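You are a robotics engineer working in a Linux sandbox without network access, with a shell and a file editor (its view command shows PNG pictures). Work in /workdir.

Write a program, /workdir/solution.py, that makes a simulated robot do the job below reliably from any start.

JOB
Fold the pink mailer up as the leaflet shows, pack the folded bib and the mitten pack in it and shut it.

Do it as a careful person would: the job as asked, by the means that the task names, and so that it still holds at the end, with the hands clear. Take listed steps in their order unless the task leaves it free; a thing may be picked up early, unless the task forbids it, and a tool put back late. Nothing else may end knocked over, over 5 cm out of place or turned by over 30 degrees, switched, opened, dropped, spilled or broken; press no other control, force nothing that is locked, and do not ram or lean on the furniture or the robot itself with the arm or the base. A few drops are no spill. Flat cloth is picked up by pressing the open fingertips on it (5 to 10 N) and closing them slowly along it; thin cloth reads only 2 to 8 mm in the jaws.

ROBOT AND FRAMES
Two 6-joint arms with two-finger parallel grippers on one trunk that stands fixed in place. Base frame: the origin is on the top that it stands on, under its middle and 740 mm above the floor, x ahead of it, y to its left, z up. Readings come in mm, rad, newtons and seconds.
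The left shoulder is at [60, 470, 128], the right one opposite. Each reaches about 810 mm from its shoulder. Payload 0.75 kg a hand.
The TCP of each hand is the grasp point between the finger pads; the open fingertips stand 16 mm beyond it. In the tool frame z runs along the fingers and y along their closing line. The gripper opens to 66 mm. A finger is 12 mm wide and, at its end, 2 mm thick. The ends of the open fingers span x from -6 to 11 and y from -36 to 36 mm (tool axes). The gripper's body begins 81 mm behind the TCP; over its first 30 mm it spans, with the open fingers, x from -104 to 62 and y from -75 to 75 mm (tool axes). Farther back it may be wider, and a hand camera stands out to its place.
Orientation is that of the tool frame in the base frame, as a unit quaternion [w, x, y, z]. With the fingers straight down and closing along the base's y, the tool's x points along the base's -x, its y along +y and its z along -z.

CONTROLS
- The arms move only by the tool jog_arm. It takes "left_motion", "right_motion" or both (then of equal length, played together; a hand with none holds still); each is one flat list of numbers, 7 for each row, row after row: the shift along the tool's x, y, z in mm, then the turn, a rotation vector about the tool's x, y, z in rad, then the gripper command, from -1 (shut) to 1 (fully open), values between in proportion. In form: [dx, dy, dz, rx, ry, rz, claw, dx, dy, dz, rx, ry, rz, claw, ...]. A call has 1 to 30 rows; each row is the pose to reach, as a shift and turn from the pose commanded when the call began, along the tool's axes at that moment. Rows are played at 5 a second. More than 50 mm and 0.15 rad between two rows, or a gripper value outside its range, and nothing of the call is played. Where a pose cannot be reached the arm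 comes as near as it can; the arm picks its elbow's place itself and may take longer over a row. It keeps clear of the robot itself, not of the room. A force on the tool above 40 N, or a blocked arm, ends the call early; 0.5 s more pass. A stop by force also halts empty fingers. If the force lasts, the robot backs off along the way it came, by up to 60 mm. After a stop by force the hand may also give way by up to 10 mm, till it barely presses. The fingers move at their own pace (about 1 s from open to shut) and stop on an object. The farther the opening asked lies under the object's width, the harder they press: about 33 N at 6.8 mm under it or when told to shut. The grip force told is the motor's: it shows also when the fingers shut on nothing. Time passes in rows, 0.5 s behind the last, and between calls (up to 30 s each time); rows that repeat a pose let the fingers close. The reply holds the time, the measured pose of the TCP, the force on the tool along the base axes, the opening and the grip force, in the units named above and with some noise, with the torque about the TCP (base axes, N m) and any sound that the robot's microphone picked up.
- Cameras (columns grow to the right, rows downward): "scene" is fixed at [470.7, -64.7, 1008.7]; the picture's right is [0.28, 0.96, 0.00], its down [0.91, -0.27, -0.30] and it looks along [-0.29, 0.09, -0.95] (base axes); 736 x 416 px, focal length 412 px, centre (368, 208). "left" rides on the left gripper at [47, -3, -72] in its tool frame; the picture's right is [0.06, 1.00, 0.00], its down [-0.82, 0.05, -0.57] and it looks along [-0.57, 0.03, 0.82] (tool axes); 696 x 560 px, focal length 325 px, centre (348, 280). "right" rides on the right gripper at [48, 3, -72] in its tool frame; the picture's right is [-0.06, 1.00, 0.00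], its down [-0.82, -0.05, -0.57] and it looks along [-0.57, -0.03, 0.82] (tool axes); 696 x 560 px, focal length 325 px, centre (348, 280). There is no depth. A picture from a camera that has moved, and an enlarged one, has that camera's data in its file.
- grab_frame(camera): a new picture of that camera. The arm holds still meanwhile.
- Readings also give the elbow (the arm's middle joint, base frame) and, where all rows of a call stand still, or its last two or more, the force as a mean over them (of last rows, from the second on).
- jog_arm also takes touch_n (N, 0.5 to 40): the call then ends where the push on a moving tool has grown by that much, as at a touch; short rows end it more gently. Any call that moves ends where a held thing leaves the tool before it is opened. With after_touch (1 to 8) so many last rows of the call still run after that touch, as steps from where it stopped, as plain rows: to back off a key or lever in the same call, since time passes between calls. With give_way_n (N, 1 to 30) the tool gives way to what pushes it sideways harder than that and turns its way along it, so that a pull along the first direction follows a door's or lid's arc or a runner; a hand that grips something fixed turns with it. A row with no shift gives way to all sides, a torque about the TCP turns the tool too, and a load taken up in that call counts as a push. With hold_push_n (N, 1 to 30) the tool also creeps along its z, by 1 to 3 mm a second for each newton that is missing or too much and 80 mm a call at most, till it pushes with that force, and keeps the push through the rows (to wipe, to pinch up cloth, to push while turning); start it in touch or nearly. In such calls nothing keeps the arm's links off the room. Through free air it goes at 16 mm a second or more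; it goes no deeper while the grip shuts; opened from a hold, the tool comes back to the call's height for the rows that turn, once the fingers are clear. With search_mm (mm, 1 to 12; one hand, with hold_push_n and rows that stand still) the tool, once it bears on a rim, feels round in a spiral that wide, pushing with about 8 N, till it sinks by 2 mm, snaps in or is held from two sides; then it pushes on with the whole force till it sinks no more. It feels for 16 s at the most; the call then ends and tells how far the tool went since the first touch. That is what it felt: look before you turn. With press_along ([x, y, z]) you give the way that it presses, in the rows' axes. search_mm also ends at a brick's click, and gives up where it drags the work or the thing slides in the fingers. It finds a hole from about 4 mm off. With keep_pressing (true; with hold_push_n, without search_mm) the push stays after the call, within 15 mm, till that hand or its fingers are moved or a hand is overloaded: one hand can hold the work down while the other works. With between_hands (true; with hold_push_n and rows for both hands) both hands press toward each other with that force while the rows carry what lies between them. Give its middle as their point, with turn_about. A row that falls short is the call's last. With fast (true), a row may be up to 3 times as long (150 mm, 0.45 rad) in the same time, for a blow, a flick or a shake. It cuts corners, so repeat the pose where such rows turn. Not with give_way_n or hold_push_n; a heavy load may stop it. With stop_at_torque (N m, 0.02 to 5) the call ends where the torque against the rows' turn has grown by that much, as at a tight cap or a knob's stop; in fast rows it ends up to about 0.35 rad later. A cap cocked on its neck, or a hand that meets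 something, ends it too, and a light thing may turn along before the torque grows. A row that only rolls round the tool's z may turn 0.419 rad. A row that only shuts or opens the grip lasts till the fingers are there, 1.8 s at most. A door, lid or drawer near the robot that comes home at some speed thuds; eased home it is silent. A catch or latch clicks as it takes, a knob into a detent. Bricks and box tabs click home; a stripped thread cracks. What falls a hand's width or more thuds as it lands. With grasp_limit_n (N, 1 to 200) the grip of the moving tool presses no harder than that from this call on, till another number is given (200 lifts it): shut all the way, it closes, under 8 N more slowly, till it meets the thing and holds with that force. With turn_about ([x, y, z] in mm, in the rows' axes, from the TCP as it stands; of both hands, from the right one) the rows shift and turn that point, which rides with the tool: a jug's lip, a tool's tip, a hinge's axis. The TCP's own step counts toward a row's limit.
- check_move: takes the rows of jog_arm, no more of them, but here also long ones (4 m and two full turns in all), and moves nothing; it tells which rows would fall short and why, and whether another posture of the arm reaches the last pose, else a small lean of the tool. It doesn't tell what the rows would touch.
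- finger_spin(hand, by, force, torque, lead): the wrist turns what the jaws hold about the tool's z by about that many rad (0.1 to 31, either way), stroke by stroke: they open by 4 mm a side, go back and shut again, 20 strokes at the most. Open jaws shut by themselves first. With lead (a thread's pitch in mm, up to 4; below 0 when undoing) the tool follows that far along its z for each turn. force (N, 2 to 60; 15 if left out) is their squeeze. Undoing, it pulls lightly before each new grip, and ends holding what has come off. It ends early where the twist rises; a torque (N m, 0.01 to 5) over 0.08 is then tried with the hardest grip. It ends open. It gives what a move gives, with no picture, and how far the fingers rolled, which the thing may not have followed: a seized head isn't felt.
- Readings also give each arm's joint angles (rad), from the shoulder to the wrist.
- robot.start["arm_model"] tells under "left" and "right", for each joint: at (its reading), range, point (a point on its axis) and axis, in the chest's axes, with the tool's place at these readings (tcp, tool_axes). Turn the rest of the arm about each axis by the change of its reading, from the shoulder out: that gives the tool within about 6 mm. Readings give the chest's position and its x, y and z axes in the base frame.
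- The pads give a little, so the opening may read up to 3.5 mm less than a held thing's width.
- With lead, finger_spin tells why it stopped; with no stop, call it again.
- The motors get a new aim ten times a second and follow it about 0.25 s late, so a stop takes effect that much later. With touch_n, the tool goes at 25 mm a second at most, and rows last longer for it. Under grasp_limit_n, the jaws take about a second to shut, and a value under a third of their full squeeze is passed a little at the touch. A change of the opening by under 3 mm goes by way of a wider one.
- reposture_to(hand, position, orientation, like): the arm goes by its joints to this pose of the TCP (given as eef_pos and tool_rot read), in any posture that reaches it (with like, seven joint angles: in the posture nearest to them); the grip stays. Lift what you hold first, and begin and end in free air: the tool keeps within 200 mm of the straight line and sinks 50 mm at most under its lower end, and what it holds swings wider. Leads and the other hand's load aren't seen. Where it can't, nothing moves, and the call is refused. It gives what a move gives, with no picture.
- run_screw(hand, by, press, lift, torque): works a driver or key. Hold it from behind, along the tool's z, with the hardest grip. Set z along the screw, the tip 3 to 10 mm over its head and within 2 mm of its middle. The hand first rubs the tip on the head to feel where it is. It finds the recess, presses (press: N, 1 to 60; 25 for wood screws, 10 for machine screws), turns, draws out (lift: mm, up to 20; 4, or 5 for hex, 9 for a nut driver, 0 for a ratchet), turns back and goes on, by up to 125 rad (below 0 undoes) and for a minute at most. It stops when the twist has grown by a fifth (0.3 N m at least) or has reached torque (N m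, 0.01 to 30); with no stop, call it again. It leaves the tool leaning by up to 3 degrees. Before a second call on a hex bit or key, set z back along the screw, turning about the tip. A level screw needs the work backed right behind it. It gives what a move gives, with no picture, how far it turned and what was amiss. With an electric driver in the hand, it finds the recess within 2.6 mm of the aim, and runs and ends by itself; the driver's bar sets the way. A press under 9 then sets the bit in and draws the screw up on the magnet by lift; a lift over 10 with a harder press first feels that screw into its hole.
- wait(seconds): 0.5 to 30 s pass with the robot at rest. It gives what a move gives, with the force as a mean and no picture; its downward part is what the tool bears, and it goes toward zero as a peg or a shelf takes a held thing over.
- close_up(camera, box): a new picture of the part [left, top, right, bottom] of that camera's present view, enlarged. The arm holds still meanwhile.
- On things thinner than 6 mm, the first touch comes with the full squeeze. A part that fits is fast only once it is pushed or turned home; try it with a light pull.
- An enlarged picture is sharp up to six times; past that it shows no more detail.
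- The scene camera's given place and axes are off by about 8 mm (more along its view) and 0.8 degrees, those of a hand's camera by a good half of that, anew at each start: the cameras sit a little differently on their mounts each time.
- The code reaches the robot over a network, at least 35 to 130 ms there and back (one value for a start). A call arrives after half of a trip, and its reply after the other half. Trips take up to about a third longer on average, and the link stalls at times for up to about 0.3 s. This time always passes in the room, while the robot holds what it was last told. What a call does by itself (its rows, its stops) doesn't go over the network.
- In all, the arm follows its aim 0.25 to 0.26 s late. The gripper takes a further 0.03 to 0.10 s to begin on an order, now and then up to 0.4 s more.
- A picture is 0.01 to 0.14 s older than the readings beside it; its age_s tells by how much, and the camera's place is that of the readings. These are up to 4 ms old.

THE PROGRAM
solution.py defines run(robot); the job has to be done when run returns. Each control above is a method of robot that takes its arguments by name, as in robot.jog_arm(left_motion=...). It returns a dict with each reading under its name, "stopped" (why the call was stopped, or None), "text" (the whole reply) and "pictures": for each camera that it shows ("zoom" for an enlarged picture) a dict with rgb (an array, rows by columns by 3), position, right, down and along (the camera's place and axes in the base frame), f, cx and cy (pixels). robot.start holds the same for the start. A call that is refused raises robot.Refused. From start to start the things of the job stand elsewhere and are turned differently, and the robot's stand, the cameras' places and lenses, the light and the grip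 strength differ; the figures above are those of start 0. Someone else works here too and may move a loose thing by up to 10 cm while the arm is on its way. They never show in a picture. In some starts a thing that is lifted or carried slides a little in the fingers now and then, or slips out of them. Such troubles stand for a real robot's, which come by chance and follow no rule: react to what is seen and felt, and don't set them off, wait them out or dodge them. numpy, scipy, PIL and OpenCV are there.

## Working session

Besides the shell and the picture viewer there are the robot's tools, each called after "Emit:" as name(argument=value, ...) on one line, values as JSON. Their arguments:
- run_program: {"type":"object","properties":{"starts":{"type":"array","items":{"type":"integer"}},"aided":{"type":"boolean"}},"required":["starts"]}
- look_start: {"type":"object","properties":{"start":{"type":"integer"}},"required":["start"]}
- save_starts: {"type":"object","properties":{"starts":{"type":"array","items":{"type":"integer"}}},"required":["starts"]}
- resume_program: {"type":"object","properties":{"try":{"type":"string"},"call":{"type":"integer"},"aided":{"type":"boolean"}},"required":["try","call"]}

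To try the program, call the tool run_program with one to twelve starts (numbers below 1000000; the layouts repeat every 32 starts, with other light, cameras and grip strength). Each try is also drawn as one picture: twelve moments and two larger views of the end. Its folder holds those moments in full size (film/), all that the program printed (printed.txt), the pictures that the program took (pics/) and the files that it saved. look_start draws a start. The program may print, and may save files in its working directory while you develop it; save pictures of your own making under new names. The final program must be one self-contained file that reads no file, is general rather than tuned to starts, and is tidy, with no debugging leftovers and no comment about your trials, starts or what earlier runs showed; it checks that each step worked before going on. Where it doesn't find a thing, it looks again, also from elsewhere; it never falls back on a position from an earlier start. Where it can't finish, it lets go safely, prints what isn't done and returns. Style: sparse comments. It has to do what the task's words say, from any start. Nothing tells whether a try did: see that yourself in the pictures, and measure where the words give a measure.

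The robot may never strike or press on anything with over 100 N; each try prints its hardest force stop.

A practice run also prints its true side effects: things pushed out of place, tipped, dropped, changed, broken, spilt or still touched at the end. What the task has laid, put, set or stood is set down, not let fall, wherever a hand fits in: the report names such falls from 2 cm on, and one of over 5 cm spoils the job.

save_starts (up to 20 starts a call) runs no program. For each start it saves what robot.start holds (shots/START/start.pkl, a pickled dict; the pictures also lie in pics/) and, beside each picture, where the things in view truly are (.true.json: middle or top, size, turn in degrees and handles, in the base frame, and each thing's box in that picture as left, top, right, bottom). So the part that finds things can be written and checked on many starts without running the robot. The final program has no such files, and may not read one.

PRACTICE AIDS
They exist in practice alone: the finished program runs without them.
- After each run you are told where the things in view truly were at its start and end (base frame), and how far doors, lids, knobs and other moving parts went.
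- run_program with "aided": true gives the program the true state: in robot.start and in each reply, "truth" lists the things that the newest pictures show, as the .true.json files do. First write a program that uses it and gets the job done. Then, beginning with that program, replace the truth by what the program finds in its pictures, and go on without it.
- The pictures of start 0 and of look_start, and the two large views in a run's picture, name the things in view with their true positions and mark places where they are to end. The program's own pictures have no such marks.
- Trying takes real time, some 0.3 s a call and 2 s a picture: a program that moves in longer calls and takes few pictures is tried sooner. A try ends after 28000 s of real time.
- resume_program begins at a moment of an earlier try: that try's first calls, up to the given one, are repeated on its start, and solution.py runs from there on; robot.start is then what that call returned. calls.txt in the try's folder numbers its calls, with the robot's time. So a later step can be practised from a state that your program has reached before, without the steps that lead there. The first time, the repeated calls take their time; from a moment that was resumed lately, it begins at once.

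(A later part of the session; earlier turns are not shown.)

Emit:
run_program(starts=[100,101,102,103,106,110,111,112,113,114,117,126], aided=true)

```text
start 100: the program ran to its end; ended at 1158 s after 426 calls; force stops 0; side effects: none; picture: runs/066_start100/film.png
truly, at the start (base frame, mm): pink mailer middle [192.0, -13.0, 2.0], turned 92.0 degrees; folded bib middle [209.0, -343.0, 9.0], turned 83.0 degrees; pink mailer inside top [188.0, -13.0, 3.0], turned 92.0 degrees; mitten pack middle [262.0, 398.0, 9.0], turned 37.0 degrees; pink mailer left front ear middle [280.0, -119.0, 2.0], turned to -0.0 degrees (shut 90.0, open 0.0); pink mailer left wall top middle [198.0, -168.0, 2.0], turned to 0.0 degrees (shut 90.0, open 0.0); pink mailer left outer wall middle [197.0, -133.0, 2.0], turned to -0.0 degrees (shut 90.0, open 0.0); pink mailer left inner wall middle [199.0, -202.0, 2.0], turned to 0.0 degrees (shut 90.0, open 0.0); pink mailer front wall middle [277.0, -10.0, 2.0], turned to 0.0 degrees (shut 90.0, open 0.0); pink mailer right front ear middle [272.0, 99.0, 2.0], turned to -0.0 degrees (shut 90.0, open 0.0); pink mailer left back ear middle [112.0, -125.0, 2.0], turned to 0.0 degrees (shut 90.0, open 0.0); pink mailer right outer wall middle [188.0, 107.0, 2.0], turned to -0.0 degrees (shut 90.0, open 0.0); pink mailer back wall middle [107.0, -17.0, 2.0], turned to -0.0 degrees (shut 90.0, open 0.0); pink mailer right back ear middle [104.0, 92.0, 2.0], turned to 0.0 degrees (shut 90.0, open 0.0); pink mailer left lid wing middle [27.0, -120.0, 2.0], turned to 0.0 degrees (shut 90.0, open 0.0); pink mailer lid middle [23.0, -20.0, 2.0], turned to -0.0 degrees (shut 90.0, open 0.0)
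truly, at the end (base frame, mm): pink mailer middle [237.0, 22.0, 2.0], turned 96.0 degrees; folded bib middle [227.0, 19.0, 12.0], turned 96.0 degrees; pink mailer inside top [233.0, 22.0, 3.0], turned 96.0 degrees; mitten pack middle [226.0, 21.0, 29.0], turned -83.0 degrees; pink mailer right wall top middle [228.0, 107.0, 65.0], turned to 85.5 degrees (shut 90.0, open 0.0); pink mailer right front ear middle [258.0, 110.0, 32.0], turned to 89.6 degrees (shut 90.0, open 0.0); pink mailer right outer wall middle [228.0, 110.0, 33.0], turned to 89.6 degrees (shut 90.0, open 0.0); pink mailer right inner wall middle [228.0, 103.0, 34.0], turned to 93.8 degrees (shut 90.0, open 0.0); pink mailer right lid wing middle [228.0, 97.0, 39.0], turned to 92.9 degrees (shut 90.0, open 0.0); pink mailer left wall top middle [247.0, -62.0, 65.0], turned to 83.7 degrees (shut 90.0, open 0.0); pink mailer left outer wall middle [247.0, -66.0, 33.0], turned to 89.6 degrees (shut 90.0, open 0.0); pink mailer left front ear middle [277.0, -59.0, 32.0], turned to 89.5 degrees (shut 90.0, open 0.0); pink mailer left inner wall middle [247.0, -59.0, 34.0], turned to 95.6 degrees (shut 90.0, open 0.0); pink mailer left back ear middle [218.0, -66.0, 31.0], turned to 89.5 degrees (shut 90.0, open 0.0); pink mailer left lid wing middle [245.0, -53.0, 39.0], turned to 93.3 degrees (shut 90.0, open 0.0); pink mailer lid middle [237.0, 22.0, 62.0], turned to 91.2 degrees (shut 90.0, open 0.0)
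truly, parts that move: pink mailer left front ear turns from 90 (shut) to 0 (open) degrees: -0 at the start, -30.2 to 160.5 on the way, 89.5 at the end; pink mailer left wall top turns from 90 (shut) to 0 (open) degrees: 0 at the start, 0 to 84 on the way, 83.7 at the end; pink mailer left outer wall turns from 90 (shut) to 0 (open) degrees: -0 at the start, -0 to 90.5 on the way, 89.6 at the end; pink mailer left inner wall turns from 90 (shut) to 0 (open) degrees: 0 at the start, 0 to 109.2 on the way, 95.6 at the end; pink mailer front wall turns from 90 (shut) to 0 (open) degrees: 0 at the start, -0.1 to 147.1 on the way, 89.1 at the end; pink mailer right front ear turns from 90 (shut) to 0 (open) degrees: -0 at the start, -24.4 to 160.1 on the way, 89.6 at the end; pink mailer left back ear turns from 90 (shut) to 0 (open) degrees: 0 at the start, -32.7 to 158.3 on the way, 89.5 at the end; pink mailer right outer wall turns from 90 (shut) to 0 (open) degrees: -0 at the start, -0.1 to 90.4 on the way, 89.6 at the end

start 101: the program ran to its end; ended at 1197 s after 466 calls; force stops 0; side effects: none; picture: runs/066_start101/film.png
truly, at the start (base frame, mm): pink mailer middle [201.0, 48.0, 2.0], turned 120.0 degrees; folded bib middle [50.0, -289.0, 9.0], turned -80.0 degrees; pink mailer inside top [198.0, 46.0, 3.0], turned 120.0 degrees; mitten pack middle [41.0, 321.0, 9.0], turned 176.0 degrees; pink mailer left wall top middle [279.0, -85.0, 2.0], turned to 0.0 degrees (shut 90.0, open 0.0); pink mailer left outer wall middle [262.0, -55.0, 2.0], turned to -0.0 degrees (shut 90.0, open 0.0); pink mailer left inner wall middle [296.0, -115.0, 2.0], turned to 0.0 degrees (shut 90.0, open 0.0); pink mailer left front ear middle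 [329.0, -3.0, 2.0], turned to -0.0 degrees (shut 90.0, open 0.0); pink mailer right front ear middle [219.0, 185.0, 2.0], turned to -0.0 degrees (shut 90.0, open 0.0); pink mailer left back ear middle [183.0, -88.0, 2.0], turned to 0.0 degrees (shut 90.0, open 0.0); pink mailer front wall middle [275.0, 91.0, 2.0], turned to 0.0 degrees (shut 90.0, open 0.0); pink mailer back wall middle [127.0, 5.0, 2.0], turned to -0.0 degrees (shut 90.0, open 0.0); pink mailer left lid wing middle [105.0, -123.0, 2.0], turned to 0.0 degrees (shut 90.0, open 0.0); pink mailer right outer wall middle [141.0, 152.0, 2.0], turned to -0.0 degrees (shut 90.0, open 0.0); pink mailer right wall top middle [123.0, 182.0, 2.0], turned to 0.0 degrees (shut 90.0, open 0.0); pink mailer right inner wall middle [106.0, 212.0, 2.0], turned to 0.0 degrees (shut 90.0, open 0.0)
truly, at the end (base frame, mm): pink mailer middle [238.0, 23.0, 2.0], turned 97.0 degrees; folded bib middle [227.0, 19.0, 12.0], turned -85.0 degrees; pink mailer inside top [234.0, 23.0, 3.0], turned 97.0 degrees; mitten pack middle [226.0, 23.0, 29.0], turned 97.0 degrees; pink mailer right wall top middle [228.0, 108.0, 65.0], turned to 85.9 degrees (shut 90.0, open 0.0); pink mailer right front ear middle [258.0, 112.0, 32.0], turned to 89.6 degrees (shut 90.0, open 0.0); pink mailer right outer wall middle [227.0, 111.0, 33.0], turned to 89.6 degrees (shut 90.0, open 0.0); pink mailer right inner wall middle [228.0, 104.0, 34.0], turned to 93.4 degrees (shut 90.0, open 0.0); pink mailer right lid wing middle [228.0, 99.0, 39.0], turned to 92.7 degrees (shut 90.0, open 0.0); pink mailer left wall top middle [248.0, -61.0, 65.0], turned to 83.5 degrees (shut 90.0, open 0.0); pink mailer left outer wall middle [248.0,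 -64.0, 33.0], turned to 89.6 degrees (shut 90.0, open 0.0); pink mailer left front ear middle [278.0, -57.0, 32.0], turned to 89.5 degrees (shut 90.0, open 0.0); pink mailer left inner wall middle [247.0, -57.0, 34.0], turned to 95.8 degrees (shut 90.0, open 0.0); pink mailer left back ear middle [218.0, -65.0, 31.0], turned to 89.5 degrees (shut 90.0, open 0.0); pink mailer left lid wing middle [246.0, -52.0, 39.0], turned to 91.7 degrees (shut 90.0, open 0.0); pink mailer lid middle [237.0, 23.0, 62.0], turned to 91.3 degrees (shut 90.0, open 0.0)
truly, parts that move: pink mailer left wall top turns from 90 (shut) to 0 (open) degrees: 0 at the start, -0.1 to 83.8 on the way, 83.5 at the end; pink mailer left outer wall turns from 90 (shut) to 0 (open) degrees: -0 at the start, -0 to 90.4 on the way, 89.6 at the end; pink mailer left inner wall turns from 90 (shut) to 0 (open) degrees: 0 at the start, -0.1 to 109 on the way, 95.8 at the end; pink mailer left front ear turns from 90 (shut) to 0 (open) degrees: -0 at the start, -23.4 to 158.7 on the way, 89.5 at the end; pink mailer right front ear turns from 90 (shut) to 0 (open) degrees: -0 at the start, -29.1 to 160.5 on the way, 89.6 at the end; pink mailer left back ear turns from 90 (shut) to 0 (open) degrees: 0 at the start, -34.1 to 159.7 on the way, 89.5 at the end; pink mailer front wall turns from 90 (shut) to 0 (open) degrees: 0 at the start, 0 to 146.8 on the way, 89.1 at the end; pink mailer back wall turns from 90 (shut) to 0 (open) degrees: -0 at the start, -1.4 to 149.6 on the way, 91.2 at the end

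start 102: the program ran to its end; ended at 1242 s after 457 calls; force stops 0; side effects: none; picture: runs/066_start102/film.png
truly, at the start (base frame, mm): pink mailer middle [193.0, -96.0, 2.0], turned 124.0 degrees; folded bib middle [203.0, -415.0, 9.0], turned 168.0 degrees; pink mailer inside top [190.0, -98.0, 3.0], turned 124.0 degrees; mitten pack middle [155.0, 290.0, 9.0], turned 89.0 degrees; pink mailer left inner wall middle [300.0, -252.0, 2.0], turned to 0.0 degrees (shut 90.0, open 0.0); pink mailer left wall top middle [281.0, -223.0, 2.0], turned to 0.0 degrees (shut 90.0, open 0.0); pink mailer left outer wall middle [261.0, -195.0, 2.0], turned to -0.0 degrees (shut 90.0, open 0.0); pink mailer left back ear middle [185.0, -233.0, 2.0], turned to 0.0 degrees (shut 90.0, open 0.0); pink mailer left front ear middle [324.0, -138.0, 2.0], turned to -0.0 degrees (shut 90.0, open 0.0); pink mailer left lid wing middle [110.0, -274.0, 2.0], turned to 0.0 degrees (shut 90.0, open 0.0); pink mailer back wall middle [122.0, -144.0, 2.0], turned to -0.0 degrees (shut 90.0, open 0.0); pink mailer front wall middle [263.0, -48.0, 2.0], turned to 0.0 degrees (shut 90.0, open 0.0); pink mailer lid middle [53.0, -192.0, 2.0], turned to -0.0 degrees (shut 90.0, open 0.0); pink mailer tuck flap middle [-13.0, -237.0, 2.0], turned to -0.0 degrees (shut 90.0, open 0.0)
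truly, at the end (base frame, mm): pink mailer middle [232.0, 22.0, 2.0], turned 96.0 degrees; folded bib middle [222.0, 16.0, 12.0], turned -85.0 degrees; pink mailer inside top [228.0, 22.0, 3.0], turned 96.0 degrees; mitten pack middle [222.0, 22.0, 29.0], turned 97.0 degrees; pink mailer right wall top middle [223.0, 107.0, 65.0], turned to 84.3 degrees (shut 90.0, open 0.0); pink mailer right front ear middle [253.0, 110.0, 32.0], turned to 89.6 degrees (shut 90.0, open 0.0); pink mailer right outer wall middle [222.0, 110.0, 33.0], turned to 89.6 degrees (shut 90.0, open 0.0); pink mailer right inner wall middle [223.0, 103.0, 34.0], turned to 95.0 degrees (shut 90.0, open 0.0); pink mailer right lid wing middle [223.0, 97.0, 39.0], turned to 94.5 degrees (shut 90.0, open 0.0); pink mailer left wall top middle [241.0, -62.0, 65.0], turned to 83.3 degrees (shut 90.0, open 0.0); pink mailer left outer wall middle [241.0, -66.0, 33.0], turned to 89.6 degrees (shut 90.0, open 0.0); pink mailer left front ear middle [271.0, -59.0, 32.0], turned to 89.5 degrees (shut 90.0, open 0.0); pink mailer left inner wall middle [240.0, -59.0, 34.0], turned to 96.0 degrees (shut 90.0, open 0.0); pink mailer left back ear middle [211.0, -66.0, 31.0], turned to 89.5 degrees (shut 90.0, open 0.0); pink mailer left lid wing middle [239.0, -53.0, 39.0], turned to 94.2 degrees (shut 90.0, open 0.0); pink mailer lid middle [231.0, 22.0, 62.0], turned to 91.2 degrees (shut 90.0, open 0.0)
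truly, parts that move: pink mailer left inner wall turns from 90 (shut) to 0 (open) degrees: 0 at the start, -0.2 to 108.7 on the way, 96 at the end; pink mailer left wall top turns from 90 (shut) to 0 (open) degrees: 0 at the start, 0 to 83.9 on the way, 83.3 at the end; pink mailer left outer wall turns from 90 (shut) to 0 (open) degrees: -0 at the start, -0 to 90.4 on the way, 89.6 at the end; pink mailer left back ear turns from 90 (shut) to 0 (open) degrees: 0 at the start, -31.1 to 159.1 on the way, 89.5 at the end; pink mailer left front ear turns from 90 (shut) to 0 (open) degrees: -0 at the start, -20 to 158.3 on the way, 89.5 at the end; pink mailer left lid wing turns from 90 (shut) to 0 (open) degrees: 0 at the start, 0 to 160.7 on the way, 94.2 at the end; pink mailer back wall turns from 90 (shut) to 0 (open) degrees: -0 at the start, -1.6 to 148.9 on the way, 91.2 at the end; pink mailer front wall turns from 90 (shut) to 0 (open) degrees: 0 at the start, -2 to 145.4 on the way, 89.1 at the end

start 103: the program ran to its end; ended at 1146 s after 426 calls; force stops 0; side effects: none; picture: runs/066_start103/film.png
truly, at the start (base frame, mm): pink mailer middle [219.0, -74.0, 2.0], turned 71.0 degrees; folded bib middle [219.0, -421.0, 9.0], turned 17.0 degrees; pink mailer inside top [216.0, -73.0, 3.0], turned 71.0 degrees; mitten pack middle [94.0, 300.0, 9.0], turned -83.0 degrees; pink mailer right outer wall middle [259.0, 39.0, 2.0], turned to -0.0 degrees (shut 90.0, open 0.0); pink mailer right front ear middle [335.0, 1.0, 2.0], turned to -0.0 degrees (shut 90.0, open 0.0); pink mailer right wall top middle [270.0, 72.0, 2.0], turned to 0.0 degrees (shut 90.0, open 0.0); pink mailer right inner wall middle [282.0,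 105.0, 2.0], turned to 0.0 degrees (shut 90.0, open 0.0); pink mailer front wall middle [300.0, -102.0, 2.0], turned to 0.0 degrees (shut 90.0, open 0.0); pink mailer right back ear middle [176.0, 56.0, 2.0], turned to 0.0 degrees (shut 90.0, open 0.0); pink mailer back wall middle [139.0, -46.0, 2.0], turned to -0.0 degrees (shut 90.0, open 0.0); pink mailer right lid wing middle [92.0, 77.0, 2.0], turned to 0.0 degrees (shut 90.0, open 0.0); pink mailer left front ear middle [263.0, -204.0, 2.0], turned to -0.0 degrees (shut 90.0, open 0.0); pink mailer left outer wall middle [180.0, -187.0, 2.0], turned to -0.0 degrees (shut 90.0, open 0.0); pink mailer lid middle [59.0, -18.0, 2.0], turned to -0.0 degrees (shut 90.0, open 0.0); pink mailer left back ear middle [104.0, -149.0, 2.0], turned to 0.0 degrees (shut 90.0, open 0.0)
truly, at the end (base frame, mm): pink mailer middle [235.0, 17.0, 2.0], turned 96.0 degrees; folded bib middle [225.0, 14.0, 12.0], turned 96.0 degrees; pink mailer inside top [231.0, 16.0, 3.0], turned 96.0 degrees; mitten pack middle [224.0, 18.0, 29.0], turned -83.0 degrees; pink mailer right wall top middle [225.0, 101.0, 65.0], turned to 84.5 degrees (shut 90.0, open 0.0); pink mailer right front ear middle [256.0, 105.0, 32.0], turned to 89.6 degrees (shut 90.0, open 0.0); pink mailer right outer wall middle [225.0, 105.0, 33.0], turned to 89.6 degrees (shut 90.0, open 0.0); pink mailer right inner wall middle [226.0, 98.0, 34.0], turned to 94.8 degrees (shut 90.0, open 0.0); pink mailer right lid wing middle [225.0, 92.0, 39.0], turned to 92.2 degrees (shut 90.0, open 0.0); pink mailer left wall top middle [244.0, -68.0, 65.0], turned to 83.2 degrees (shut 90.0, open 0.0); pink mailer left outer wall middle [245.0, -71.0, 33.0], turned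 to 89.6 degrees (shut 90.0, open 0.0); pink mailer left front ear middle [275.0, -64.0, 32.0], turned to 89.5 degrees (shut 90.0, open 0.0); pink mailer left inner wall middle [244.0, -64.0, 34.0], turned to 96.1 degrees (shut 90.0, open 0.0); pink mailer left back ear middle [215.0, -71.0, 31.0], turned to 89.5 degrees (shut 90.0, open 0.0); pink mailer left lid wing middle [242.0, -58.0, 39.0], turned to 94.0 degrees (shut 90.0, open 0.0); pink mailer lid middle [235.0, 17.0, 62.0], turned to 91.3 degrees (shut 90.0, open 0.0)
truly, parts that move: pink mailer right outer wall turns from 90 (shut) to 0 (open) degrees: -0 at the start, -0 to 90.4 on the way, 89.6 at the end; pink mailer right front ear turns from 90 (shut) to 0 (open) degrees: -0 at the start, -24.4 to 158.8 on the way, 89.6 at the end; pink mailer right wall top turns from 90 (shut) to 0 (open) degrees: 0 at the start, -0.1 to 85 on the way, 84.5 at the end; pink mailer right inner wall turns from 90 (shut) to 0 (open) degrees: 0 at the start, -0.1 to 108.6 on the way, 94.8 at the end; pink mailer front wall turns from 90 (shut) to 0 (open) degrees: 0 at the start, -0.1 to 147.2 on the way, 89.1 at the end; pink mailer right back ear turns from 90 (shut) to 0 (open) degrees: 0 at the start, -33.1 to 159.2 on the way, 89.5 at the end; pink mailer back wall turns from 90 (shut) to 0 (open) degrees: -0 at the start, -1.6 to 149.4 on the way, 91.2 at the end; pink mailer right lid wing turns from 90 (shut) to 0 (open) degrees: 0 at the start, 0 to 160.1 on the way, 92.2 at the end

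start 106: the program ran to its end; ended at 1216 s after 438 calls; force stops 0; side effects: none; picture: runs/066_start106/film.png
truly, at the start (base frame, mm): pink mailer middle [240.0, -73.0, 2.0], turned 95.0 degrees; folded bib middle [122.0, -329.0, 9.0], turned 80.0 degrees; pink mailer inside top [236.0, -73.0, 3.0], turned 95.0 degrees; mitten pack middle [44.0, 333.0, 9.0], turned -168.0 degrees; pink mailer right front ear middle [313.0, 43.0, 2.0], turned to -0.0 degrees (shut 90.0, open 0.0); pink mailer left front ear middle [334.0, -173.0, 2.0], turned to -0.0 degrees (shut 90.0, open 0.0); pink mailer right outer wall middle [228.0, 47.0, 2.0], turned to -0.0 degrees (shut 90.0, open 0.0); pink mailer right wall top middle [225.0, 81.0, 2.0], turned to 0.0 degrees (shut 90.0, open 0.0); pink mailer right inner wall middle [222.0, 115.0, 2.0], turned to 0.0 degrees (shut 90.0, open 0.0); pink mailer left inner wall middle [257.0, -261.0, 2.0], turned to 0.0 degrees (shut 90.0, open 0.0); pink mailer front wall middle [324.0, -65.0, 2.0], turned to 0.0 degrees (shut 90.0, open 0.0); pink mailer left wall top middle [254.0, -227.0, 2.0], turned to 0.0 degrees (shut 90.0, open 0.0); pink mailer left outer wall middle [251.0, -192.0, 2.0], turned to -0.0 degrees (shut 90.0, open 0.0); pink mailer right back ear middle [146.0, 27.0, 2.0], turned to 0.0 degrees (shut 90.0, open 0.0); pink mailer left back ear middle [166.0, -189.0, 2.0], turned to 0.0 degrees (shut 90.0, open 0.0); pink mailer back wall middle [154.0, -81.0, 2.0], turned to -0.0 degrees (shut 90.0, open 0.0)
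truly, at the end (base frame, mm): pink mailer middle [235.0, 21.0, 2.0], turned 97.0 degrees; folded bib middle [225.0, 18.0, 12.0], turned 96.0 degrees; pink mailer inside top [231.0, 21.0, 3.0], turned 97.0 degrees; mitten pack middle [223.0, 21.0, 29.0], turned -83.0 degrees; pink mailer right wall top middle [225.0, 106.0, 65.0], turned to 83.0 degrees (shut 90.0, open 0.0); pink mailer right front ear middle [256.0, 109.0, 32.0], turned to 89.5 degrees (shut 90.0, open 0.0); pink mailer right outer wall middle [225.0, 109.0, 33.0], turned to 89.6 degrees (shut 90.0, open 0.0); pink mailer right inner wall middle [226.0, 102.0, 34.0], turned to 96.3 degrees (shut 90.0, open 0.0); pink mailer right lid wing middle [226.0, 96.0, 39.0], turned to 93.6 degrees (shut 90.0, open 0.0); pink mailer left wall top middle [245.0, -63.0, 65.0], turned to 83.5 degrees (shut 90.0, open 0.0); pink mailer left outer wall middle [246.0, -67.0, 33.0], turned to 89.6 degrees (shut 90.0, open 0.0); pink mailer left front ear middle [276.0, -60.0, 32.0], turned to 89.5 degrees (shut 90.0, open 0.0); pink mailer left inner wall middle [245.0, -60.0, 34.0], turned to 95.8 degrees (shut 90.0, open 0.0); pink mailer left back ear middle [216.0, -67.0, 31.0], turned to 89.5 degrees (shut 90.0, open 0.0); pink mailer left lid wing middle [243.0, -54.0, 39.0], turned to 93.1 degrees (shut 90.0, open 0.0); pink mailer lid middle [235.0, 21.0, 62.0], turned to 91.3 degrees (shut 90.0, open 0.0)
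truly, parts that move: pink mailer right front ear turns from 90 (shut) to 0 (open) degrees: -0 at the start, -22.1 to 158.3 on the way, 89.5 at the end; pink mailer left front ear turns from 90 (shut) to 0 (open) degrees: -0 at the start, -28.2 to 164.4 on the way, 89.5 at the end; pink mailer right outer wall turns from 90 (shut) to 0 (open) degrees: -0 at the start, -0 to 90.5 on the way, 89.6 at the end; pink mailer right wall top turns from 90 (shut) to 0 (open) degrees: 0 at the start, 0 to 83.4 on the way, 83 at the end; pink mailer right inner wall turns from 90 (shut) to 0 (open) degrees: 0 at the start, -0.1 to 109.6 on the way, 96.3 at the end; pink mailer left inner wall turns from 90 (shut) to 0 (open) degrees: 0 at the start, 0 to 108.4 on the way, 95.8 at the end; pink mailer front wall turns from 90 (shut) to 0 (open) degrees: 0 at the start, 0 to 146.3 on the way, 89.1 at the end; pink mailer left wall top turns from 90 (shut) to 0 (open) degrees: 0 at the start, 0 to 83.8 on the way, 83.5 at the end

start 110: the program ran to its end; ended at 1191 s after 435 calls; force stops 0; side effects: none; picture: runs/066_start110/film.png
truly, at the start (base frame, mm): pink mailer middle [150.0, 59.0, 2.0], turned 117.0 degrees; folded bib middle [194.0, -278.0, 9.0], turned 87.0 degrees; pink mailer inside top [146.0, 57.0, 3.0], turned 117.0 degrees; mitten pack middle [163.0, 290.0, 9.0], turned -37.0 degrees; pink mailer left front ear middle [274.0, -1.0, 2.0], turned to -0.0 degrees (shut 90.0, open 0.0); pink mailer left inner wall middle [234.0, -110.0, 2.0], turned to 0.0 degrees (shut 90.0, open 0.0); pink mailer left wall top middle [219.0, -79.0, 2.0], turned to 0.0 degrees (shut 90.0, open 0.0); pink mailer left outer wall middle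 [204.0, -48.0, 2.0], turned to -0.0 degrees (shut 90.0, open 0.0); pink mailer front wall middle [226.0, 97.0, 2.0], turned to 0.0 degrees (shut 90.0, open 0.0); pink mailer left back ear middle [123.0, -76.0, 2.0], turned to 0.0 degrees (shut 90.0, open 0.0); pink mailer right front ear middle [176.0, 194.0, 2.0], turned to -0.0 degrees (shut 90.0, open 0.0); pink mailer back wall middle [73.0, 21.0, 2.0], turned to -0.0 degrees (shut 90.0, open 0.0); pink mailer left lid wing middle [43.0, -106.0, 2.0], turned to 0.0 degrees (shut 90.0, open 0.0); pink mailer right outer wall middle [96.0, 166.0, 2.0], turned to -0.0 degrees (shut 90.0, open 0.0); pink mailer right wall top middle [80.0, 198.0, 2.0], turned to 0.0 degrees (shut 90.0, open 0.0); pink mailer lid middle [-2.0, -17.0, 2.0], turned to -0.0 degrees (shut 90.0, open 0.0)
truly, at the end (base frame, mm): pink mailer middle [232.0, 18.0, 2.0], turned 97.0 degrees; folded bib middle [224.0, 15.0, 12.0], turned 96.0 degrees; pink mailer inside top [228.0, 18.0, 3.0], turned 97.0 degrees; mitten pack middle [222.0, 20.0, 29.0], turned -83.0 degrees; pink mailer right wall top middle [222.0, 103.0, 65.0], turned to 84.6 degrees (shut 90.0, open 0.0); pink mailer right front ear middle [253.0, 106.0, 32.0], turned to 89.9 degrees (shut 90.0, open 0.0); pink mailer right outer wall middle [222.0, 106.0, 33.0], turned to 89.6 degrees (shut 90.0, open 0.0); pink mailer right inner wall middle [223.0, 99.0, 34.0], turned to 94.7 degrees (shut 90.0, open 0.0); pink mailer right lid wing middle [222.0, 93.0, 39.0], turned to 93.9 degrees (shut 90.0, open 0.0); pink mailer left wall top middle [242.0, -66.0, 65.0], turned to 83.2 degrees (shut 90.0, open 0.0); pink mailer left outer wall middle [242.0, -69.0, 33.0], turned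 to 89.6 degrees (shut 90.0, open 0.0); pink mailer left front ear middle [273.0, -63.0, 32.0], turned to 89.5 degrees (shut 90.0, open 0.0); pink mailer left inner wall middle [242.0, -62.0, 34.0], turned to 96.1 degrees (shut 90.0, open 0.0); pink mailer left back ear middle [213.0, -70.0, 31.0], turned to 89.5 degrees (shut 90.0, open 0.0); pink mailer left lid wing middle [240.0, -57.0, 39.0], turned to 93.0 degrees (shut 90.0, open 0.0); pink mailer lid middle [232.0, 18.0, 62.0], turned to 91.2 degrees (shut 90.0, open 0.0)
truly, parts that move: pink mailer left front ear turns from 90 (shut) to 0 (open) degrees: -0 at the start, -25 to 158.6 on the way, 89.5 at the end; pink mailer left inner wall turns from 90 (shut) to 0 (open) degrees: 0 at the start, -0.1 to 109.5 on the way, 96.1 at the end; pink mailer left wall top turns from 90 (shut) to 0 (open) degrees: 0 at the start, -0.1 to 83.5 on the way, 83.2 at the end; pink mailer left outer wall turns from 90 (shut) to 0 (open) degrees: -0 at the start, -0 to 90.4 on the way, 89.6 at the end; pink mailer front wall turns from 90 (shut) to 0 (open) degrees: 0 at the start, 0 to 147.4 on the way, 89.1 at the end; pink mailer left back ear turns from 90 (shut) to 0 (open) degrees: 0 at the start, -32.8 to 163.4 on the way, 89.5 at the end; pink mailer right front ear turns from 90 (shut) to 0 (open) degrees: -0 at the start, -30.2 to 159.7 on the way, 89.9 at the end; pink mailer back wall turns from 90 (shut) to 0 (open) degrees: -0 at the start, -2.1 to 149.3 on the way, 91.2 at the end

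start 111: the program ran to its end; ended at 1170 s after 428 calls; force stops 0; side effects: none; picture: runs/066_start111/film.png
truly, at the start (base frame, mm): pink mailer middle [172.0, 69.0, 2.0], turned 121.0 degrees; folded bib middle [103.0, -304.0, 9.0], turned -60.0 degrees; pink mailer inside top [169.0, 66.0, 3.0], turned 121.0 degrees; mitten pack middle [287.0, 310.0, 9.0], turned -11.0 degrees; pink mailer left inner wall middle [270.0, -94.0, 2.0], turned to 0.0 degrees (shut 90.0, open 0.0); pink mailer left wall top middle [252.0, -64.0, 2.0], turned to 0.0 degrees (shut 90.0, open 0.0); pink mailer left front ear middle [300.0, 18.0, 2.0], turned to -0.0 degrees (shut 90.0, open 0.0); pink mailer left outer wall middle [234.0, -34.0, 2.0], turned to -0.0 degrees (shut 90.0, open 0.0); pink mailer left back ear middle [156.0, -68.0, 2.0], turned to 0.0 degrees (shut 90.0, open 0.0); pink mailer front wall middle [245.0, 112.0, 2.0], turned to 0.0 degrees (shut 90.0, open 0.0); pink mailer right front ear middle [189.0, 205.0, 2.0], turned to -0.0 degrees (shut 90.0, open 0.0); pink mailer back wall middle [99.0, 25.0, 2.0], turned to -0.0 degrees (shut 90.0, open 0.0); pink mailer right outer wall middle [111.0, 172.0, 2.0], turned to -0.0 degrees (shut 90.0, open 0.0); pink mailer left lid wing middle [78.0, -105.0, 2.0], turned to 0.0 degrees (shut 90.0, open 0.0); pink mailer right wall top middle [93.0, 201.0, 2.0], turned to 0.0 degrees (shut 90.0, open 0.0); pink mailer right inner wall middle [75.0, 231.0, 2.0], turned to 0.0 degrees (shut 90.0, open 0.0)
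truly, at the end (base frame, mm): pink mailer middle [230.0, 21.0, 2.0], turned 97.0 degrees; folded bib middle [221.0, 15.0, 12.0], turned -84.0 degrees; pink mailer inside top [226.0, 20.0, 3.0], turned 97.0 degrees; mitten pack middle [219.0, 19.0, 29.0], turned -82.0 degrees; pink mailer right wall top middle [220.0, 105.0, 65.0], turned to 84.9 degrees (shut 90.0, open 0.0); pink mailer right front ear middle [251.0, 108.0, 32.0], turned to 89.9 degrees (shut 90.0, open 0.0); pink mailer right outer wall middle [220.0, 108.0, 33.0], turned to 89.6 degrees (shut 90.0, open 0.0); pink mailer right inner wall middle [221.0, 101.0, 34.0], turned to 94.4 degrees (shut 90.0, open 0.0); pink mailer right lid wing middle [220.0, 95.0, 39.0], turned to 93.7 degrees (shut 90.0, open 0.0); pink mailer left wall top middle [240.0, -64.0, 65.0], turned to 83.3 degrees (shut 90.0, open 0.0); pink mailer left outer wall middle [240.0, -67.0, 33.0], turned to 89.6 degrees (shut 90.0, open 0.0); pink mailer left front ear middle [270.0, -61.0, 32.0], turned to 89.5 degrees (shut 90.0, open 0.0); pink mailer left inner wall middle [239.0, -60.0, 34.0], turned to 96.0 degrees (shut 90.0, open 0.0); pink mailer left back ear middle [210.0, -67.0, 31.0], turned to 89.5 degrees (shut 90.0, open 0.0); pink mailer left lid wing middle [238.0, -55.0, 39.0], turned to 92.6 degrees (shut 90.0, open 0.0); pink mailer lid middle [230.0, 20.0, 62.0], turned to 91.3 degrees (shut 90.0, open 0.0)
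truly, parts that move: pink mailer left inner wall turns from 90 (shut) to 0 (open) degrees: 0 at the start, 0 to 109.6 on the way, 96 at the end; pink mailer left wall top turns from 90 (shut) to 0 (open) degrees: 0 at the start, 0 to 83.7 on the way, 83.3 at the end; pink mailer left front ear turns from 90 (shut) to 0 (open) degrees: -0 at the start, -24 to 159.2 on the way, 89.5 at the end; pink mailer left outer wall turns from 90 (shut) to 0 (open) degrees: -0 at the start, -0.2 to 90.5 on the way, 89.6 at the end; pink mailer left back ear turns from 90 (shut) to 0 (open) degrees: 0 at the start, -33 to 159.2 on the way, 89.5 at the end; pink mailer front wall turns from 90 (shut) to 0 (open) degrees: 0 at the start, 0 to 147 on the way, 89.1 at the end; pink mailer right front ear turns from 90 (shut) to 0 (open) degrees: -0 at the start, -29.8 to 158.8 on the way, 89.9 at the end; pink mailer back wall turns from 90 (shut) to 0 (open) degrees: -0 at the start, -2 to 149.3 on the way, 91.2 at the end

start 112: the program ran to its end; ended at 51 s after 25 calls; force stops 0; side effects: none; picture: runs/066_start112/film.png
truly, at the start (base frame, mm): pink mailer middle [171.0, -91.0, 2.0], turned 75.0 degrees; folded bib middle [251.0, -381.0, 9.0], turned -85.0 degrees; mitten pack middle [306.0, 247.0, 9.0], turned -78.0 degrees; pink mailer right front ear middle [281.0, -8.0, 2.0], turned to -0.0 degrees (shut 90.0, open 0.0); pink mailer right outer wall middle [203.0, 25.0, 2.0], turned to -0.0 degrees (shut 90.0, open 0.0); pink mailer right wall top middle [212.0, 58.0, 2.0], turned to 0.0 degrees (shut 90.0, open 0.0); pink mailer front wall middle [254.0, -114.0, 2.0], turned to 0.0 degrees (shut 90.0, open 0.0); pink mailer right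 inner wall middle [221.0, 91.0, 2.0], turned to 0.0 degrees (shut 90.0, open 0.0); pink mailer back wall middle [89.0, -69.0, 2.0], turned to -0.0 degrees (shut 90.0, open 0.0); pink mailer left front ear middle [224.0, -218.0, 2.0], turned to -0.0 degrees (shut 90.0, open 0.0); pink mailer left outer wall middle [140.0, -207.0, 2.0], turned to -0.0 degrees (shut 90.0, open 0.0); pink mailer right lid wing middle [34.0, 50.0, 2.0], turned to 0.0 degrees (shut 90.0, open 0.0); pink mailer left wall top middle [131.0, -241.0, 2.0], turned to 0.0 degrees (shut 90.0, open 0.0); pink mailer left back ear middle [62.0, -174.0, 2.0], turned to 0.0 degrees (shut 90.0, open 0.0); pink mailer lid middle [8.0, -47.0, 2.0], turned to -0.0 degrees (shut 90.0, open 0.0); pink mailer left inner wall middle [122.0, -274.0, 2.0], turned to 0.0 degrees (shut 90.0, open 0.0)
truly, at the end (base frame, mm): pink mailer middle [171.0, -91.0, 2.0], turned 75.0 degrees; folded bib middle [251.0, -381.0, 9.0], turned -85.0 degrees; pink mailer inside top [168.0, -90.0, 3.0], turned 75.0 degrees; mitten pack middle [306.0, 247.0, 9.0], turned -78.0 degrees; pink mailer right front ear middle [281.0, -8.0, 2.0], turned to -0.0 degrees (shut 90.0, open 0.0); pink mailer front wall middle [254.0, -114.0, 2.0], turned to 0.0 degrees (shut 90.0, open 0.0); pink mailer right outer wall middle [203.0, 25.0, 2.0], turned to -0.0 degrees (shut 90.0, open 0.0); pink mailer right wall top middle [212.0, 58.0, 2.0], turned to 0.0 degrees (shut 90.0, open 0.0); pink mailer right inner wall middle [221.0, 91.0, 2.0], turned to 0.0 degrees (shut 90.0, open 0.0); pink mailer right back ear middle [119.0, 36.0, 2.0], turned to 0.0 degrees (shut 90.0, open 0.0); pink mailer left front ear middle [224.0, -218.0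, 2.0], turned to -0.0 degrees (shut 90.0, open 0.0); pink mailer back wall middle [89.0, -69.0, 2.0], turned to -0.0 degrees (shut 90.0, open 0.0); pink mailer left outer wall middle [140.0, -207.0, 2.0], turned to -0.0 degrees (shut 90.0, open 0.0); pink mailer left wall top middle [131.0, -241.0, 2.0], turned to 0.0 degrees (shut 90.0, open 0.0); pink mailer right lid wing middle [34.0, 50.0, 2.0], turned to 0.0 degrees (shut 90.0, open 0.0); pink mailer left back ear middle [62.0, -174.0, 2.0], turned to 0.0 degrees (shut 90.0, open 0.0)
truly, parts that move: pink mailer right front ear turns from 90 (shut) to 0 (open) degrees: -0 at the start, -0 to -0 on the way, -0 at the end; pink mailer right outer wall turns from 90 (shut) to 0 (open) degrees: -0 at the start, -0 to -0 on the way, -0 at the end; pink mailer right wall top turns from 90 (shut) to 0 (open) degrees: 0 at the start, 0 to 0 on the way, 0 at the end; pink mailer front wall turns from 90 (shut) to 0 (open) degrees: 0 at the start, 0 to 0 on the way, 0 at the end; pink mailer right inner wall turns from 90 (shut) to 0 (open) degrees: 0 at the start, 0 to 0 on the way, 0 at the end; pink mailer back wall turns from 90 (shut) to 0 (open) degrees: -0 at the start, -0 to -0 on the way, -0 at the end; pink mailer left front ear turns from 90 (shut) to 0 (open) degrees: -0 at the start, -0 to -0 on the way, -0 at the end; pink mailer left outer wall turns from 90 (shut) to 0 (open) degrees: -0 at the start, -0 to -0 on the way, -0 at the end

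start 113: the program ran to its end; ended at 1180 s after 437 calls; force stops 0; side effects: none; picture: runs/066_start113/film.png
truly, at the start (base frame, mm): pink mailer middle [217.0, 59.0, 2.0], turned 88.0 degrees; folded bib middle [209.0, -383.0, 9.0], turned 91.0 degrees; pink mailer inside top [213.0, 59.0, 3.0], turned 88.0 degrees; mitten pack middle [93.0, 306.0, 9.0], turned -24.0 degrees; pink mailer right front ear middle [305.0, 165.0, 2.0], turned to -0.0 degrees (shut 90.0, open 0.0); pink mailer front wall middle [302.0, 56.0, 2.0], turned to 0.0 degrees (shut 90.0, open 0.0); pink mailer right outer wall middle [221.0, 179.0, 2.0], turned to -0.0 degrees (shut 90.0, open 0.0); pink mailer right wall top middle [222.0, 214.0, 2.0], turned to 0.0 degrees (shut 90.0, open 0.0); pink mailer left front ear middle [297.0, -52.0, 2.0], turned to -0.0 degrees (shut 90.0, open 0.0); pink mailer left wall top middle [211.0, -96.0, 2.0], turned to 0.0 degrees (shut 90.0, open 0.0); pink mailer left outer wall middle [212.0, -61.0, 2.0], turned to -0.0 degrees (shut 90.0, open 0.0); pink mailer right inner wall middle [223.0, 248.0, 2.0], turned to 0.0 degrees (shut 90.0, open 0.0); pink mailer left inner wall middle [210.0, -130.0, 2.0], turned to 0.0 degrees (shut 90.0, open 0.0); pink mailer left back ear middle [129.0, -46.0, 2.0], turned to 0.0 degrees (shut 90.0, open 0.0); pink mailer right back ear middle [136.0, 171.0, 2.0], turned to 0.0 degrees (shut 90.0, open 0.0); pink mailer back wall middle [131.0, 62.0, 2.0], turned to -0.0 degrees (shut 90.0, open 0.0)
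truly, at the end (base frame, mm): pink mailer middle [234.0, 23.0, 2.0], turned 96.0 degrees; folded bib middle [224.0, 21.0, 12.0], turned 96.0 degrees; pink mailer inside top [230.0, 23.0, 3.0], turned 96.0 degrees; mitten pack middle [221.0, 23.0, 29.0], turned -84.0 degrees; pink mailer right wall top middle [224.0, 108.0, 65.0], turned to 85.2 degrees (shut 90.0, open 0.0); pink mailer right front ear middle [255.0, 111.0, 32.0], turned to 89.5 degrees (shut 90.0, open 0.0); pink mailer right outer wall middle [224.0, 111.0, 33.0], turned to 89.6 degrees (shut 90.0, open 0.0); pink mailer right inner wall middle [225.0, 104.0, 34.0], turned to 94.1 degrees (shut 90.0, open 0.0); pink mailer right lid wing middle [224.0, 98.0, 39.0], turned to 94.0 degrees (shut 90.0, open 0.0); pink mailer left wall top middle [243.0, -61.0, 65.0], turned to 83.5 degrees (shut 90.0, open 0.0); pink mailer left outer wall middle [243.0, -65.0, 33.0], turned to 89.6 degrees (shut 90.0, open 0.0); pink mailer left inner wall middle [243.0, -57.0, 34.0], turned to 95.8 degrees (shut 90.0, open 0.0); pink mailer left back ear middle [214.0, -64.0, 31.0], turned to 89.5 degrees (shut 90.0, open 0.0); pink mailer left lid wing middle [241.0, -52.0, 39.0], turned to 93.9 degrees (shut 90.0, open 0.0); pink mailer lid middle [233.0, 23.0, 62.0], turned to 91.2 degrees (shut 90.0, open 0.0); pink mailer front wall middle [288.0, 29.0, 33.0], turned to 89.1 degrees (shut 90.0, open 0.0)
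truly, parts that move: pink mailer right front ear turns from 90 (shut) to 0 (open) degrees: -0 at the start, -23.7 to 156.7 on the way, 89.5 at the end; pink mailer front wall turns from 90 (shut) to 0 (open) degrees: 0 at the start, 0 to 144.3 on the way, 89.1 at the end; pink mailer right outer wall turns from 90 (shut) to 0 (open) degrees: -0 at the start, -0 to 90.4 on the way, 89.6 at the end; pink mailer right wall top turns from 90 (shut) to 0 (open) degrees: 0 at the start, 0 to 85.6 on the way, 85.2 at the end; pink mailer left front ear turns from 90 (shut) to 0 (open) degrees: -0 at the start, -17 to 159.4 on the way, 89.5 at the end; pink mailer left wall top turns from 90 (shut) to 0 (open) degrees: 0 at the start, 0 to 83.8 on the way, 83.5 at the end; pink mailer left outer wall turns from 90 (shut) to 0 (open) degrees: -0 at the start, -0 to 90.5 on the way, 89.6 at the end; pink mailer right inner wall turns from 90 (shut) to 0 (open) degrees: 0 at the start, 0 to 109.8 on the way, 94.1 at the end

start 114: the program ran to its end; ended at 1152 s after 433 calls; force stops 0; side effects: none; picture: runs/066_start114/film.png
truly, at the start (base frame, mm): pink mailer middle [254.0, 45.0, 2.0], turned 73.0 degrees; folded bib middle [134.0, -291.0, 9.0], turned 36.0 degrees; pink mailer inside top [250.0, 47.0, 3.0], turned 73.0 degrees; mitten pack middle [251.0, 415.0, 9.0], turned 117.0 degrees; pink mailer left front ear middle [303.0, -83.0, 2.0], turned to -0.0 degrees (shut 90.0, open 0.0); pink mailer front wall middle [335.0, 21.0, 2.0], turned to 0.0 degrees (shut 90.0, open 0.0); pink mailer left outer wall middle [219.0, -69.0, 2.0], turned to -0.0 degrees (shut 90.0, open 0.0); pink mailer right inner wall middle [309.0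, 226.0, 2.0], turned to 0.0 degrees (shut 90.0, open 0.0); pink mailer left wall top middle [209.0, -103.0, 2.0], turned to 0.0 degrees (shut 90.0, open 0.0); pink mailer left inner wall middle [199.0, -135.0, 2.0], turned to 0.0 degrees (shut 90.0, open 0.0); pink mailer right wall top middle [299.0, 194.0, 2.0], turned to 0.0 degrees (shut 90.0, open 0.0); pink mailer right front ear middle [366.0, 125.0, 2.0], turned to -0.0 degrees (shut 90.0, open 0.0); pink mailer right outer wall middle [289.0, 160.0, 2.0], turned to -0.0 degrees (shut 90.0, open 0.0); pink mailer left back ear middle [142.0, -34.0, 2.0], turned to 0.0 degrees (shut 90.0, open 0.0); pink mailer back wall middle [172.0, 71.0, 2.0], turned to -0.0 degrees (shut 90.0, open 0.0); pink mailer right back ear middle [205.0, 174.0, 2.0], turned to 0.0 degrees (shut 90.0, open 0.0)
truly, at the end (base frame, mm): pink mailer middle [231.0, 24.0, 2.0], turned 95.0 degrees; folded bib middle [223.0, 20.0, 12.0], turned 95.0 degrees; pink mailer inside top [227.0, 24.0, 3.0], turned 95.0 degrees; mitten pack middle [221.0, 24.0, 29.0], turned 96.0 degrees; pink mailer right wall top middle [223.0, 109.0, 65.0], turned to 87.1 degrees (shut 90.0, open 0.0); pink mailer right front ear middle [254.0, 112.0, 32.0], turned to 89.5 degrees (shut 90.0, open 0.0); pink mailer right outer wall middle [223.0, 113.0, 33.0], turned to 89.6 degrees (shut 90.0, open 0.0); pink mailer right inner wall middle [224.0, 106.0, 34.0], turned to 92.3 degrees (shut 90.0, open 0.0); pink mailer right lid wing middle [223.0, 99.0, 39.0], turned to 94.8 degrees (shut 90.0, open 0.0); pink mailer left wall top middle [239.0, -60.0, 65.0], turned to 81.7 degrees (shut 90.0, open 0.0); pink mailer left outer wall middle [240.0, -64.0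, 33.0], turned to 89.6 degrees (shut 90.0, open 0.0); pink mailer left front ear middle [270.0, -57.0, 32.0], turned to 89.5 degrees (shut 90.0, open 0.0); pink mailer left inner wall middle [239.0, -57.0, 35.0], turned to 97.6 degrees (shut 90.0, open 0.0); pink mailer left back ear middle [210.0, -63.0, 31.0], turned to 89.5 degrees (shut 90.0, open 0.0); pink mailer left lid wing middle [237.0, -52.0, 39.0], turned to 91.7 degrees (shut 90.0, open 0.0); pink mailer lid middle [231.0, 24.0, 62.0], turned to 91.3 degrees (shut 90.0, open 0.0)
truly, parts that move: pink mailer left front ear turns from 90 (shut) to 0 (open) degrees: -0 at the start, -25.2 to 159.6 on the way, 89.5 at the end; pink mailer front wall turns from 90 (shut) to 0 (open) degrees: 0 at the start, 0 to 144.3 on the way, 89.1 at the end; pink mailer left outer wall turns from 90 (shut) to 0 (open) degrees: -0 at the start, -0 to 90.5 on the way, 89.6 at the end; pink mailer right inner wall turns from 90 (shut) to 0 (open) degrees: 0 at the start, -0.1 to 104.4 on the way, 92.3 at the end; pink mailer left wall top turns from 90 (shut) to 0 (open) degrees: 0 at the start, 0 to 81.9 on the way, 81.7 at the end; pink mailer left inner wall turns from 90 (shut) to 0 (open) degrees: 0 at the start, 0 to 109.8 on the way, 97.6 at the end; pink mailer right wall top turns from 90 (shut) to 0 (open) degrees: 0 at the start, 0 to 87.9 on the way, 87.1 at the end; pink mailer right front ear turns from 90 (shut) to 0 (open) degrees: -0 at the start, -16.8 to 159.7 on the way, 89.5 at the end

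start 117: the program ran to its end; ended at 1176 s after 430 calls; force stops 0; side effects: none; picture: runs/066_start117/film.png
truly, at the start (base frame, mm): pink mailer middle [245.0, -27.0, 2.0], turned 124.0 degrees; folded bib middle [197.0, -513.0, 9.0], turned 76.0 degrees; pink mailer inside top [241.0, -29.0, 3.0], turned 124.0 degrees; mitten pack middle [10.0, 189.0, 9.0], turned -12.0 degrees; pink mailer front wall middle [316.0, 21.0, 2.0], turned to 0.0 degrees (shut 90.0, open 0.0); pink mailer left front ear middle [375.0, -70.0, 2.0], turned to -0.0 degrees (shut 90.0, open 0.0); pink mailer left outer wall middle [312.0, -126.0, 2.0], turned to -0.0 degrees (shut 90.0, open 0.0); pink mailer back wall middle [174.0, -75.0, 2.0], turned to -0.0 degrees (shut 90.0, open 0.0); pink mailer right front ear middle [254.0, 110.0, 2.0], turned to -0.0 degrees (shut 90.0, open 0.0); pink mailer left wall top middle [331.0, -155.0, 2.0], turned to 0.0 degrees (shut 90.0, open 0.0); pink mailer right outer wall middle [178.0, 73.0, 2.0], turned to -0.0 degrees (shut 90.0, open 0.0); pink mailer left back ear middle [236.0, -164.0, 2.0], turned to 0.0 degrees (shut 90.0, open 0.0); pink mailer right back ear middle [114.0, 17.0, 2.0], turned to 0.0 degrees (shut 90.0, open 0.0); pink mailer left inner wall middle [350.0, -184.0, 2.0], turned to 0.0 degrees (shut 90.0, open 0.0); pink mailer right wall top middle [158.0, 102.0, 2.0], turned to 0.0 degrees (shut 90.0, open 0.0); pink mailer lid middle [104.0, -121.0, 2.0], turned to -0.0 degrees (shut 90.0, open 0.0)
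truly, at the end (base frame, mm): pink mailer middle [226.0, 20.0, 2.0], turned 97.0 degrees; folded bib middle [217.0, 18.0, 12.0], turned -84.0 degrees; pink mailer inside top [222.0, 19.0, 3.0], turned 97.0 degrees; mitten pack middle [218.0, 19.0, 29.0], turned -83.0 degrees; pink mailer right wall top middle [216.0, 104.0, 65.0], turned to 84.2 degrees (shut 90.0, open 0.0); pink mailer right front ear middle [246.0, 108.0, 32.0], turned to 89.6 degrees (shut 90.0, open 0.0); pink mailer right outer wall middle [215.0, 107.0, 33.0], turned to 89.6 degrees (shut 90.0, open 0.0); pink mailer right inner wall middle [216.0, 100.0, 34.0], turned to 95.2 degrees (shut 90.0, open 0.0); pink mailer right lid wing middle [216.0, 95.0, 39.0], turned to 92.9 degrees (shut 90.0, open 0.0); pink mailer left wall top middle [236.0, -65.0, 65.0], turned to 83.4 degrees (shut 90.0, open 0.0); pink mailer left outer wall middle [237.0, -68.0, 33.0], turned to 89.6 degrees (shut 90.0, open 0.0); pink mailer left inner wall middle [236.0, -61.0, 34.0], turned to 95.9 degrees (shut 90.0, open 0.0); pink mailer left back ear middle [207.0, -68.0, 31.0], turned to 89.5 degrees (shut 90.0, open 0.0); pink mailer left lid wing middle [234.0, -56.0, 39.0], turned to 92.7 degrees (shut 90.0, open 0.0); pink mailer lid middle [226.0, 20.0, 62.0], turned to 91.2 degrees (shut 90.0, open 0.0); pink mailer front wall middle [280.0, 26.0, 33.0], turned to 89.1 degrees (shut 90.0, open 0.0)
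truly, parts that move: pink mailer front wall turns from 90 (shut) to 0 (open) degrees: 0 at the start, 0 to 145.5 on the way, 89.1 at the end; pink mailer left front ear turns from 90 (shut) to 0 (open) degrees: -0 at the start, -20.1 to 164.2 on the way, 89.5 at the end; pink mailer left outer wall turns from 90 (shut) to 0 (open) degrees: -0 at the start, -0 to 90.5 on the way, 89.6 at the end; pink mailer back wall turns from 90 (shut) to 0 (open) degrees: -0 at the start, -0.8 to 148.2 on the way, 91.2 at the end; pink mailer right front ear turns from 90 (shut) to 0 (open) degrees: -0 at the start, -27.4 to 157.6 on the way, 89.6 at the end; pink mailer left wall top turns from 90 (shut) to 0 (open) degrees: 0 at the start, 0 to 83.6 on the way, 83.4 at the end; pink mailer right outer wall turns from 90 (shut) to 0 (open) degrees: -0 at the start, -0 to 90.4 on the way, 89.6 at the end; pink mailer left back ear turns from 90 (shut) to 0 (open) degrees: 0 at the start, -27.8 to 160.9 on the way, 89.5 at the end

start 126: the program ran to its end; ended at 1189 s after 437 calls; force stops 0; side effects: none; picture: runs/066_start126/film.png
truly, at the start (base frame, mm): pink mailer middle [172.0, 21.0, 2.0], turned 57.0 degrees; folded bib middle [154.0, -293.0, 9.0], turned 139.0 degrees; pink mailer inside top [168.0, 23.0, 3.0], turned 57.0 degrees; mitten pack middle [184.0, 326.0, 9.0], turned -132.0 degrees; pink mailer front wall middle [243.0, -25.0, 2.0], turned to 0.0 degrees (shut 90.0, open 0.0); pink mailer left front ear middle [184.0, -116.0, 2.0], turned to -0.0 degrees (shut 90.0, open 0.0); pink mailer right front ear middle [301.0, 67.0, 2.0], turned to -0.0 degrees (shut 90.0, open 0.0); pink mailer right inner wall middle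 [274.0, 180.0, 2.0], turned to 0.0 degrees (shut 90.0, open 0.0); pink mailer right wall top middle [255.0, 151.0, 2.0], turned to 0.0 degrees (shut 90.0, open 0.0); pink mailer right outer wall middle [236.0, 122.0, 2.0], turned to -0.0 degrees (shut 90.0, open 0.0); pink mailer left outer wall middle [107.0, -80.0, 2.0], turned to -0.0 degrees (shut 90.0, open 0.0); pink mailer right back ear middle [159.0, 158.0, 2.0], turned to 0.0 degrees (shut 90.0, open 0.0); pink mailer left wall top middle [88.0, -110.0, 2.0], turned to 0.0 degrees (shut 90.0, open 0.0); pink mailer left inner wall middle [70.0, -139.0, 2.0], turned to 0.0 degrees (shut 90.0, open 0.0); pink mailer back wall middle [99.0, 67.0, 2.0], turned to -0.0 degrees (shut 90.0, open 0.0); pink mailer right lid wing middle [83.0, 197.0, 2.0], turned to 0.0 degrees (shut 90.0, open 0.0)
truly, at the end (base frame, mm): pink mailer middle [239.0, 18.0, 2.0], turned 96.0 degrees; folded bib middle [229.0, 15.0, 12.0], turned 96.0 degrees; pink mailer inside top [235.0, 17.0, 3.0], turned 96.0 degrees; mitten pack middle [229.0, 17.0, 29.0], turned -83.0 degrees; pink mailer right wall top middle [230.0, 102.0, 65.0], turned to 86.1 degrees (shut 90.0, open 0.0); pink mailer right front ear middle [261.0, 105.0, 32.0], turned to 89.7 degrees (shut 90.0, open 0.0); pink mailer right outer wall middle [230.0, 106.0, 33.0], turned to 89.6 degrees (shut 90.0, open 0.0); pink mailer right inner wall middle [231.0, 98.0, 34.0], turned to 93.2 degrees (shut 90.0, open 0.0); pink mailer right lid wing middle [230.0, 93.0, 39.0], turned to 93.4 degrees (shut 90.0, open 0.0); pink mailer left wall top middle [248.0, -67.0, 65.0], turned to 83.1 degrees (shut 90.0, open 0.0); pink mailer left outer wall middle [248.0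, -71.0, 33.0], turned to 89.6 degrees (shut 90.0, open 0.0); pink mailer left front ear middle [278.0, -64.0, 32.0], turned to 89.5 degrees (shut 90.0, open 0.0); pink mailer left inner wall middle [247.0, -63.0, 34.0], turned to 96.2 degrees (shut 90.0, open 0.0); pink mailer left back ear middle [219.0, -70.0, 31.0], turned to 89.5 degrees (shut 90.0, open 0.0); pink mailer left lid wing middle [246.0, -58.0, 39.0], turned to 92.5 degrees (shut 90.0, open 0.0); pink mailer lid middle [239.0, 17.0, 62.0], turned to 91.2 degrees (shut 90.0, open 0.0)
truly, parts that move: pink mailer front wall turns from 90 (shut) to 0 (open) degrees: 0 at the start, -0.2 to 147 on the way, 89.1 at the end; pink mailer left front ear turns from 90 (shut) to 0 (open) degrees: -0 at the start, -29.3 to 159.9 on the way, 89.5 at the end; pink mailer right front ear turns from 90 (shut) to 0 (open) degrees: -0 at the start, -24 to 161.1 on the way, 89.7 at the end; pink mailer right inner wall turns from 90 (shut) to 0 (open) degrees: 0 at the start, 0 to 109.4 on the way, 93.2 at the end; pink mailer right wall top turns from 90 (shut) to 0 (open) degrees: 0 at the start, 0 to 87.4 on the way, 86.1 at the end; pink mailer right outer wall turns from 90 (shut) to 0 (open) degrees: -0 at the start, -0 to 90.4 on the way, 89.6 at the end; pink mailer left outer wall turns from 90 (shut) to 0 (open) degrees: -0 at the start, -0 to 90.1 on the way, 89.6 at the end; pink mailer right back ear turns from 90 (shut) to 0 (open) degrees: 0 at the start, -31.2 to 160.9 on the way, 90 at the end
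```

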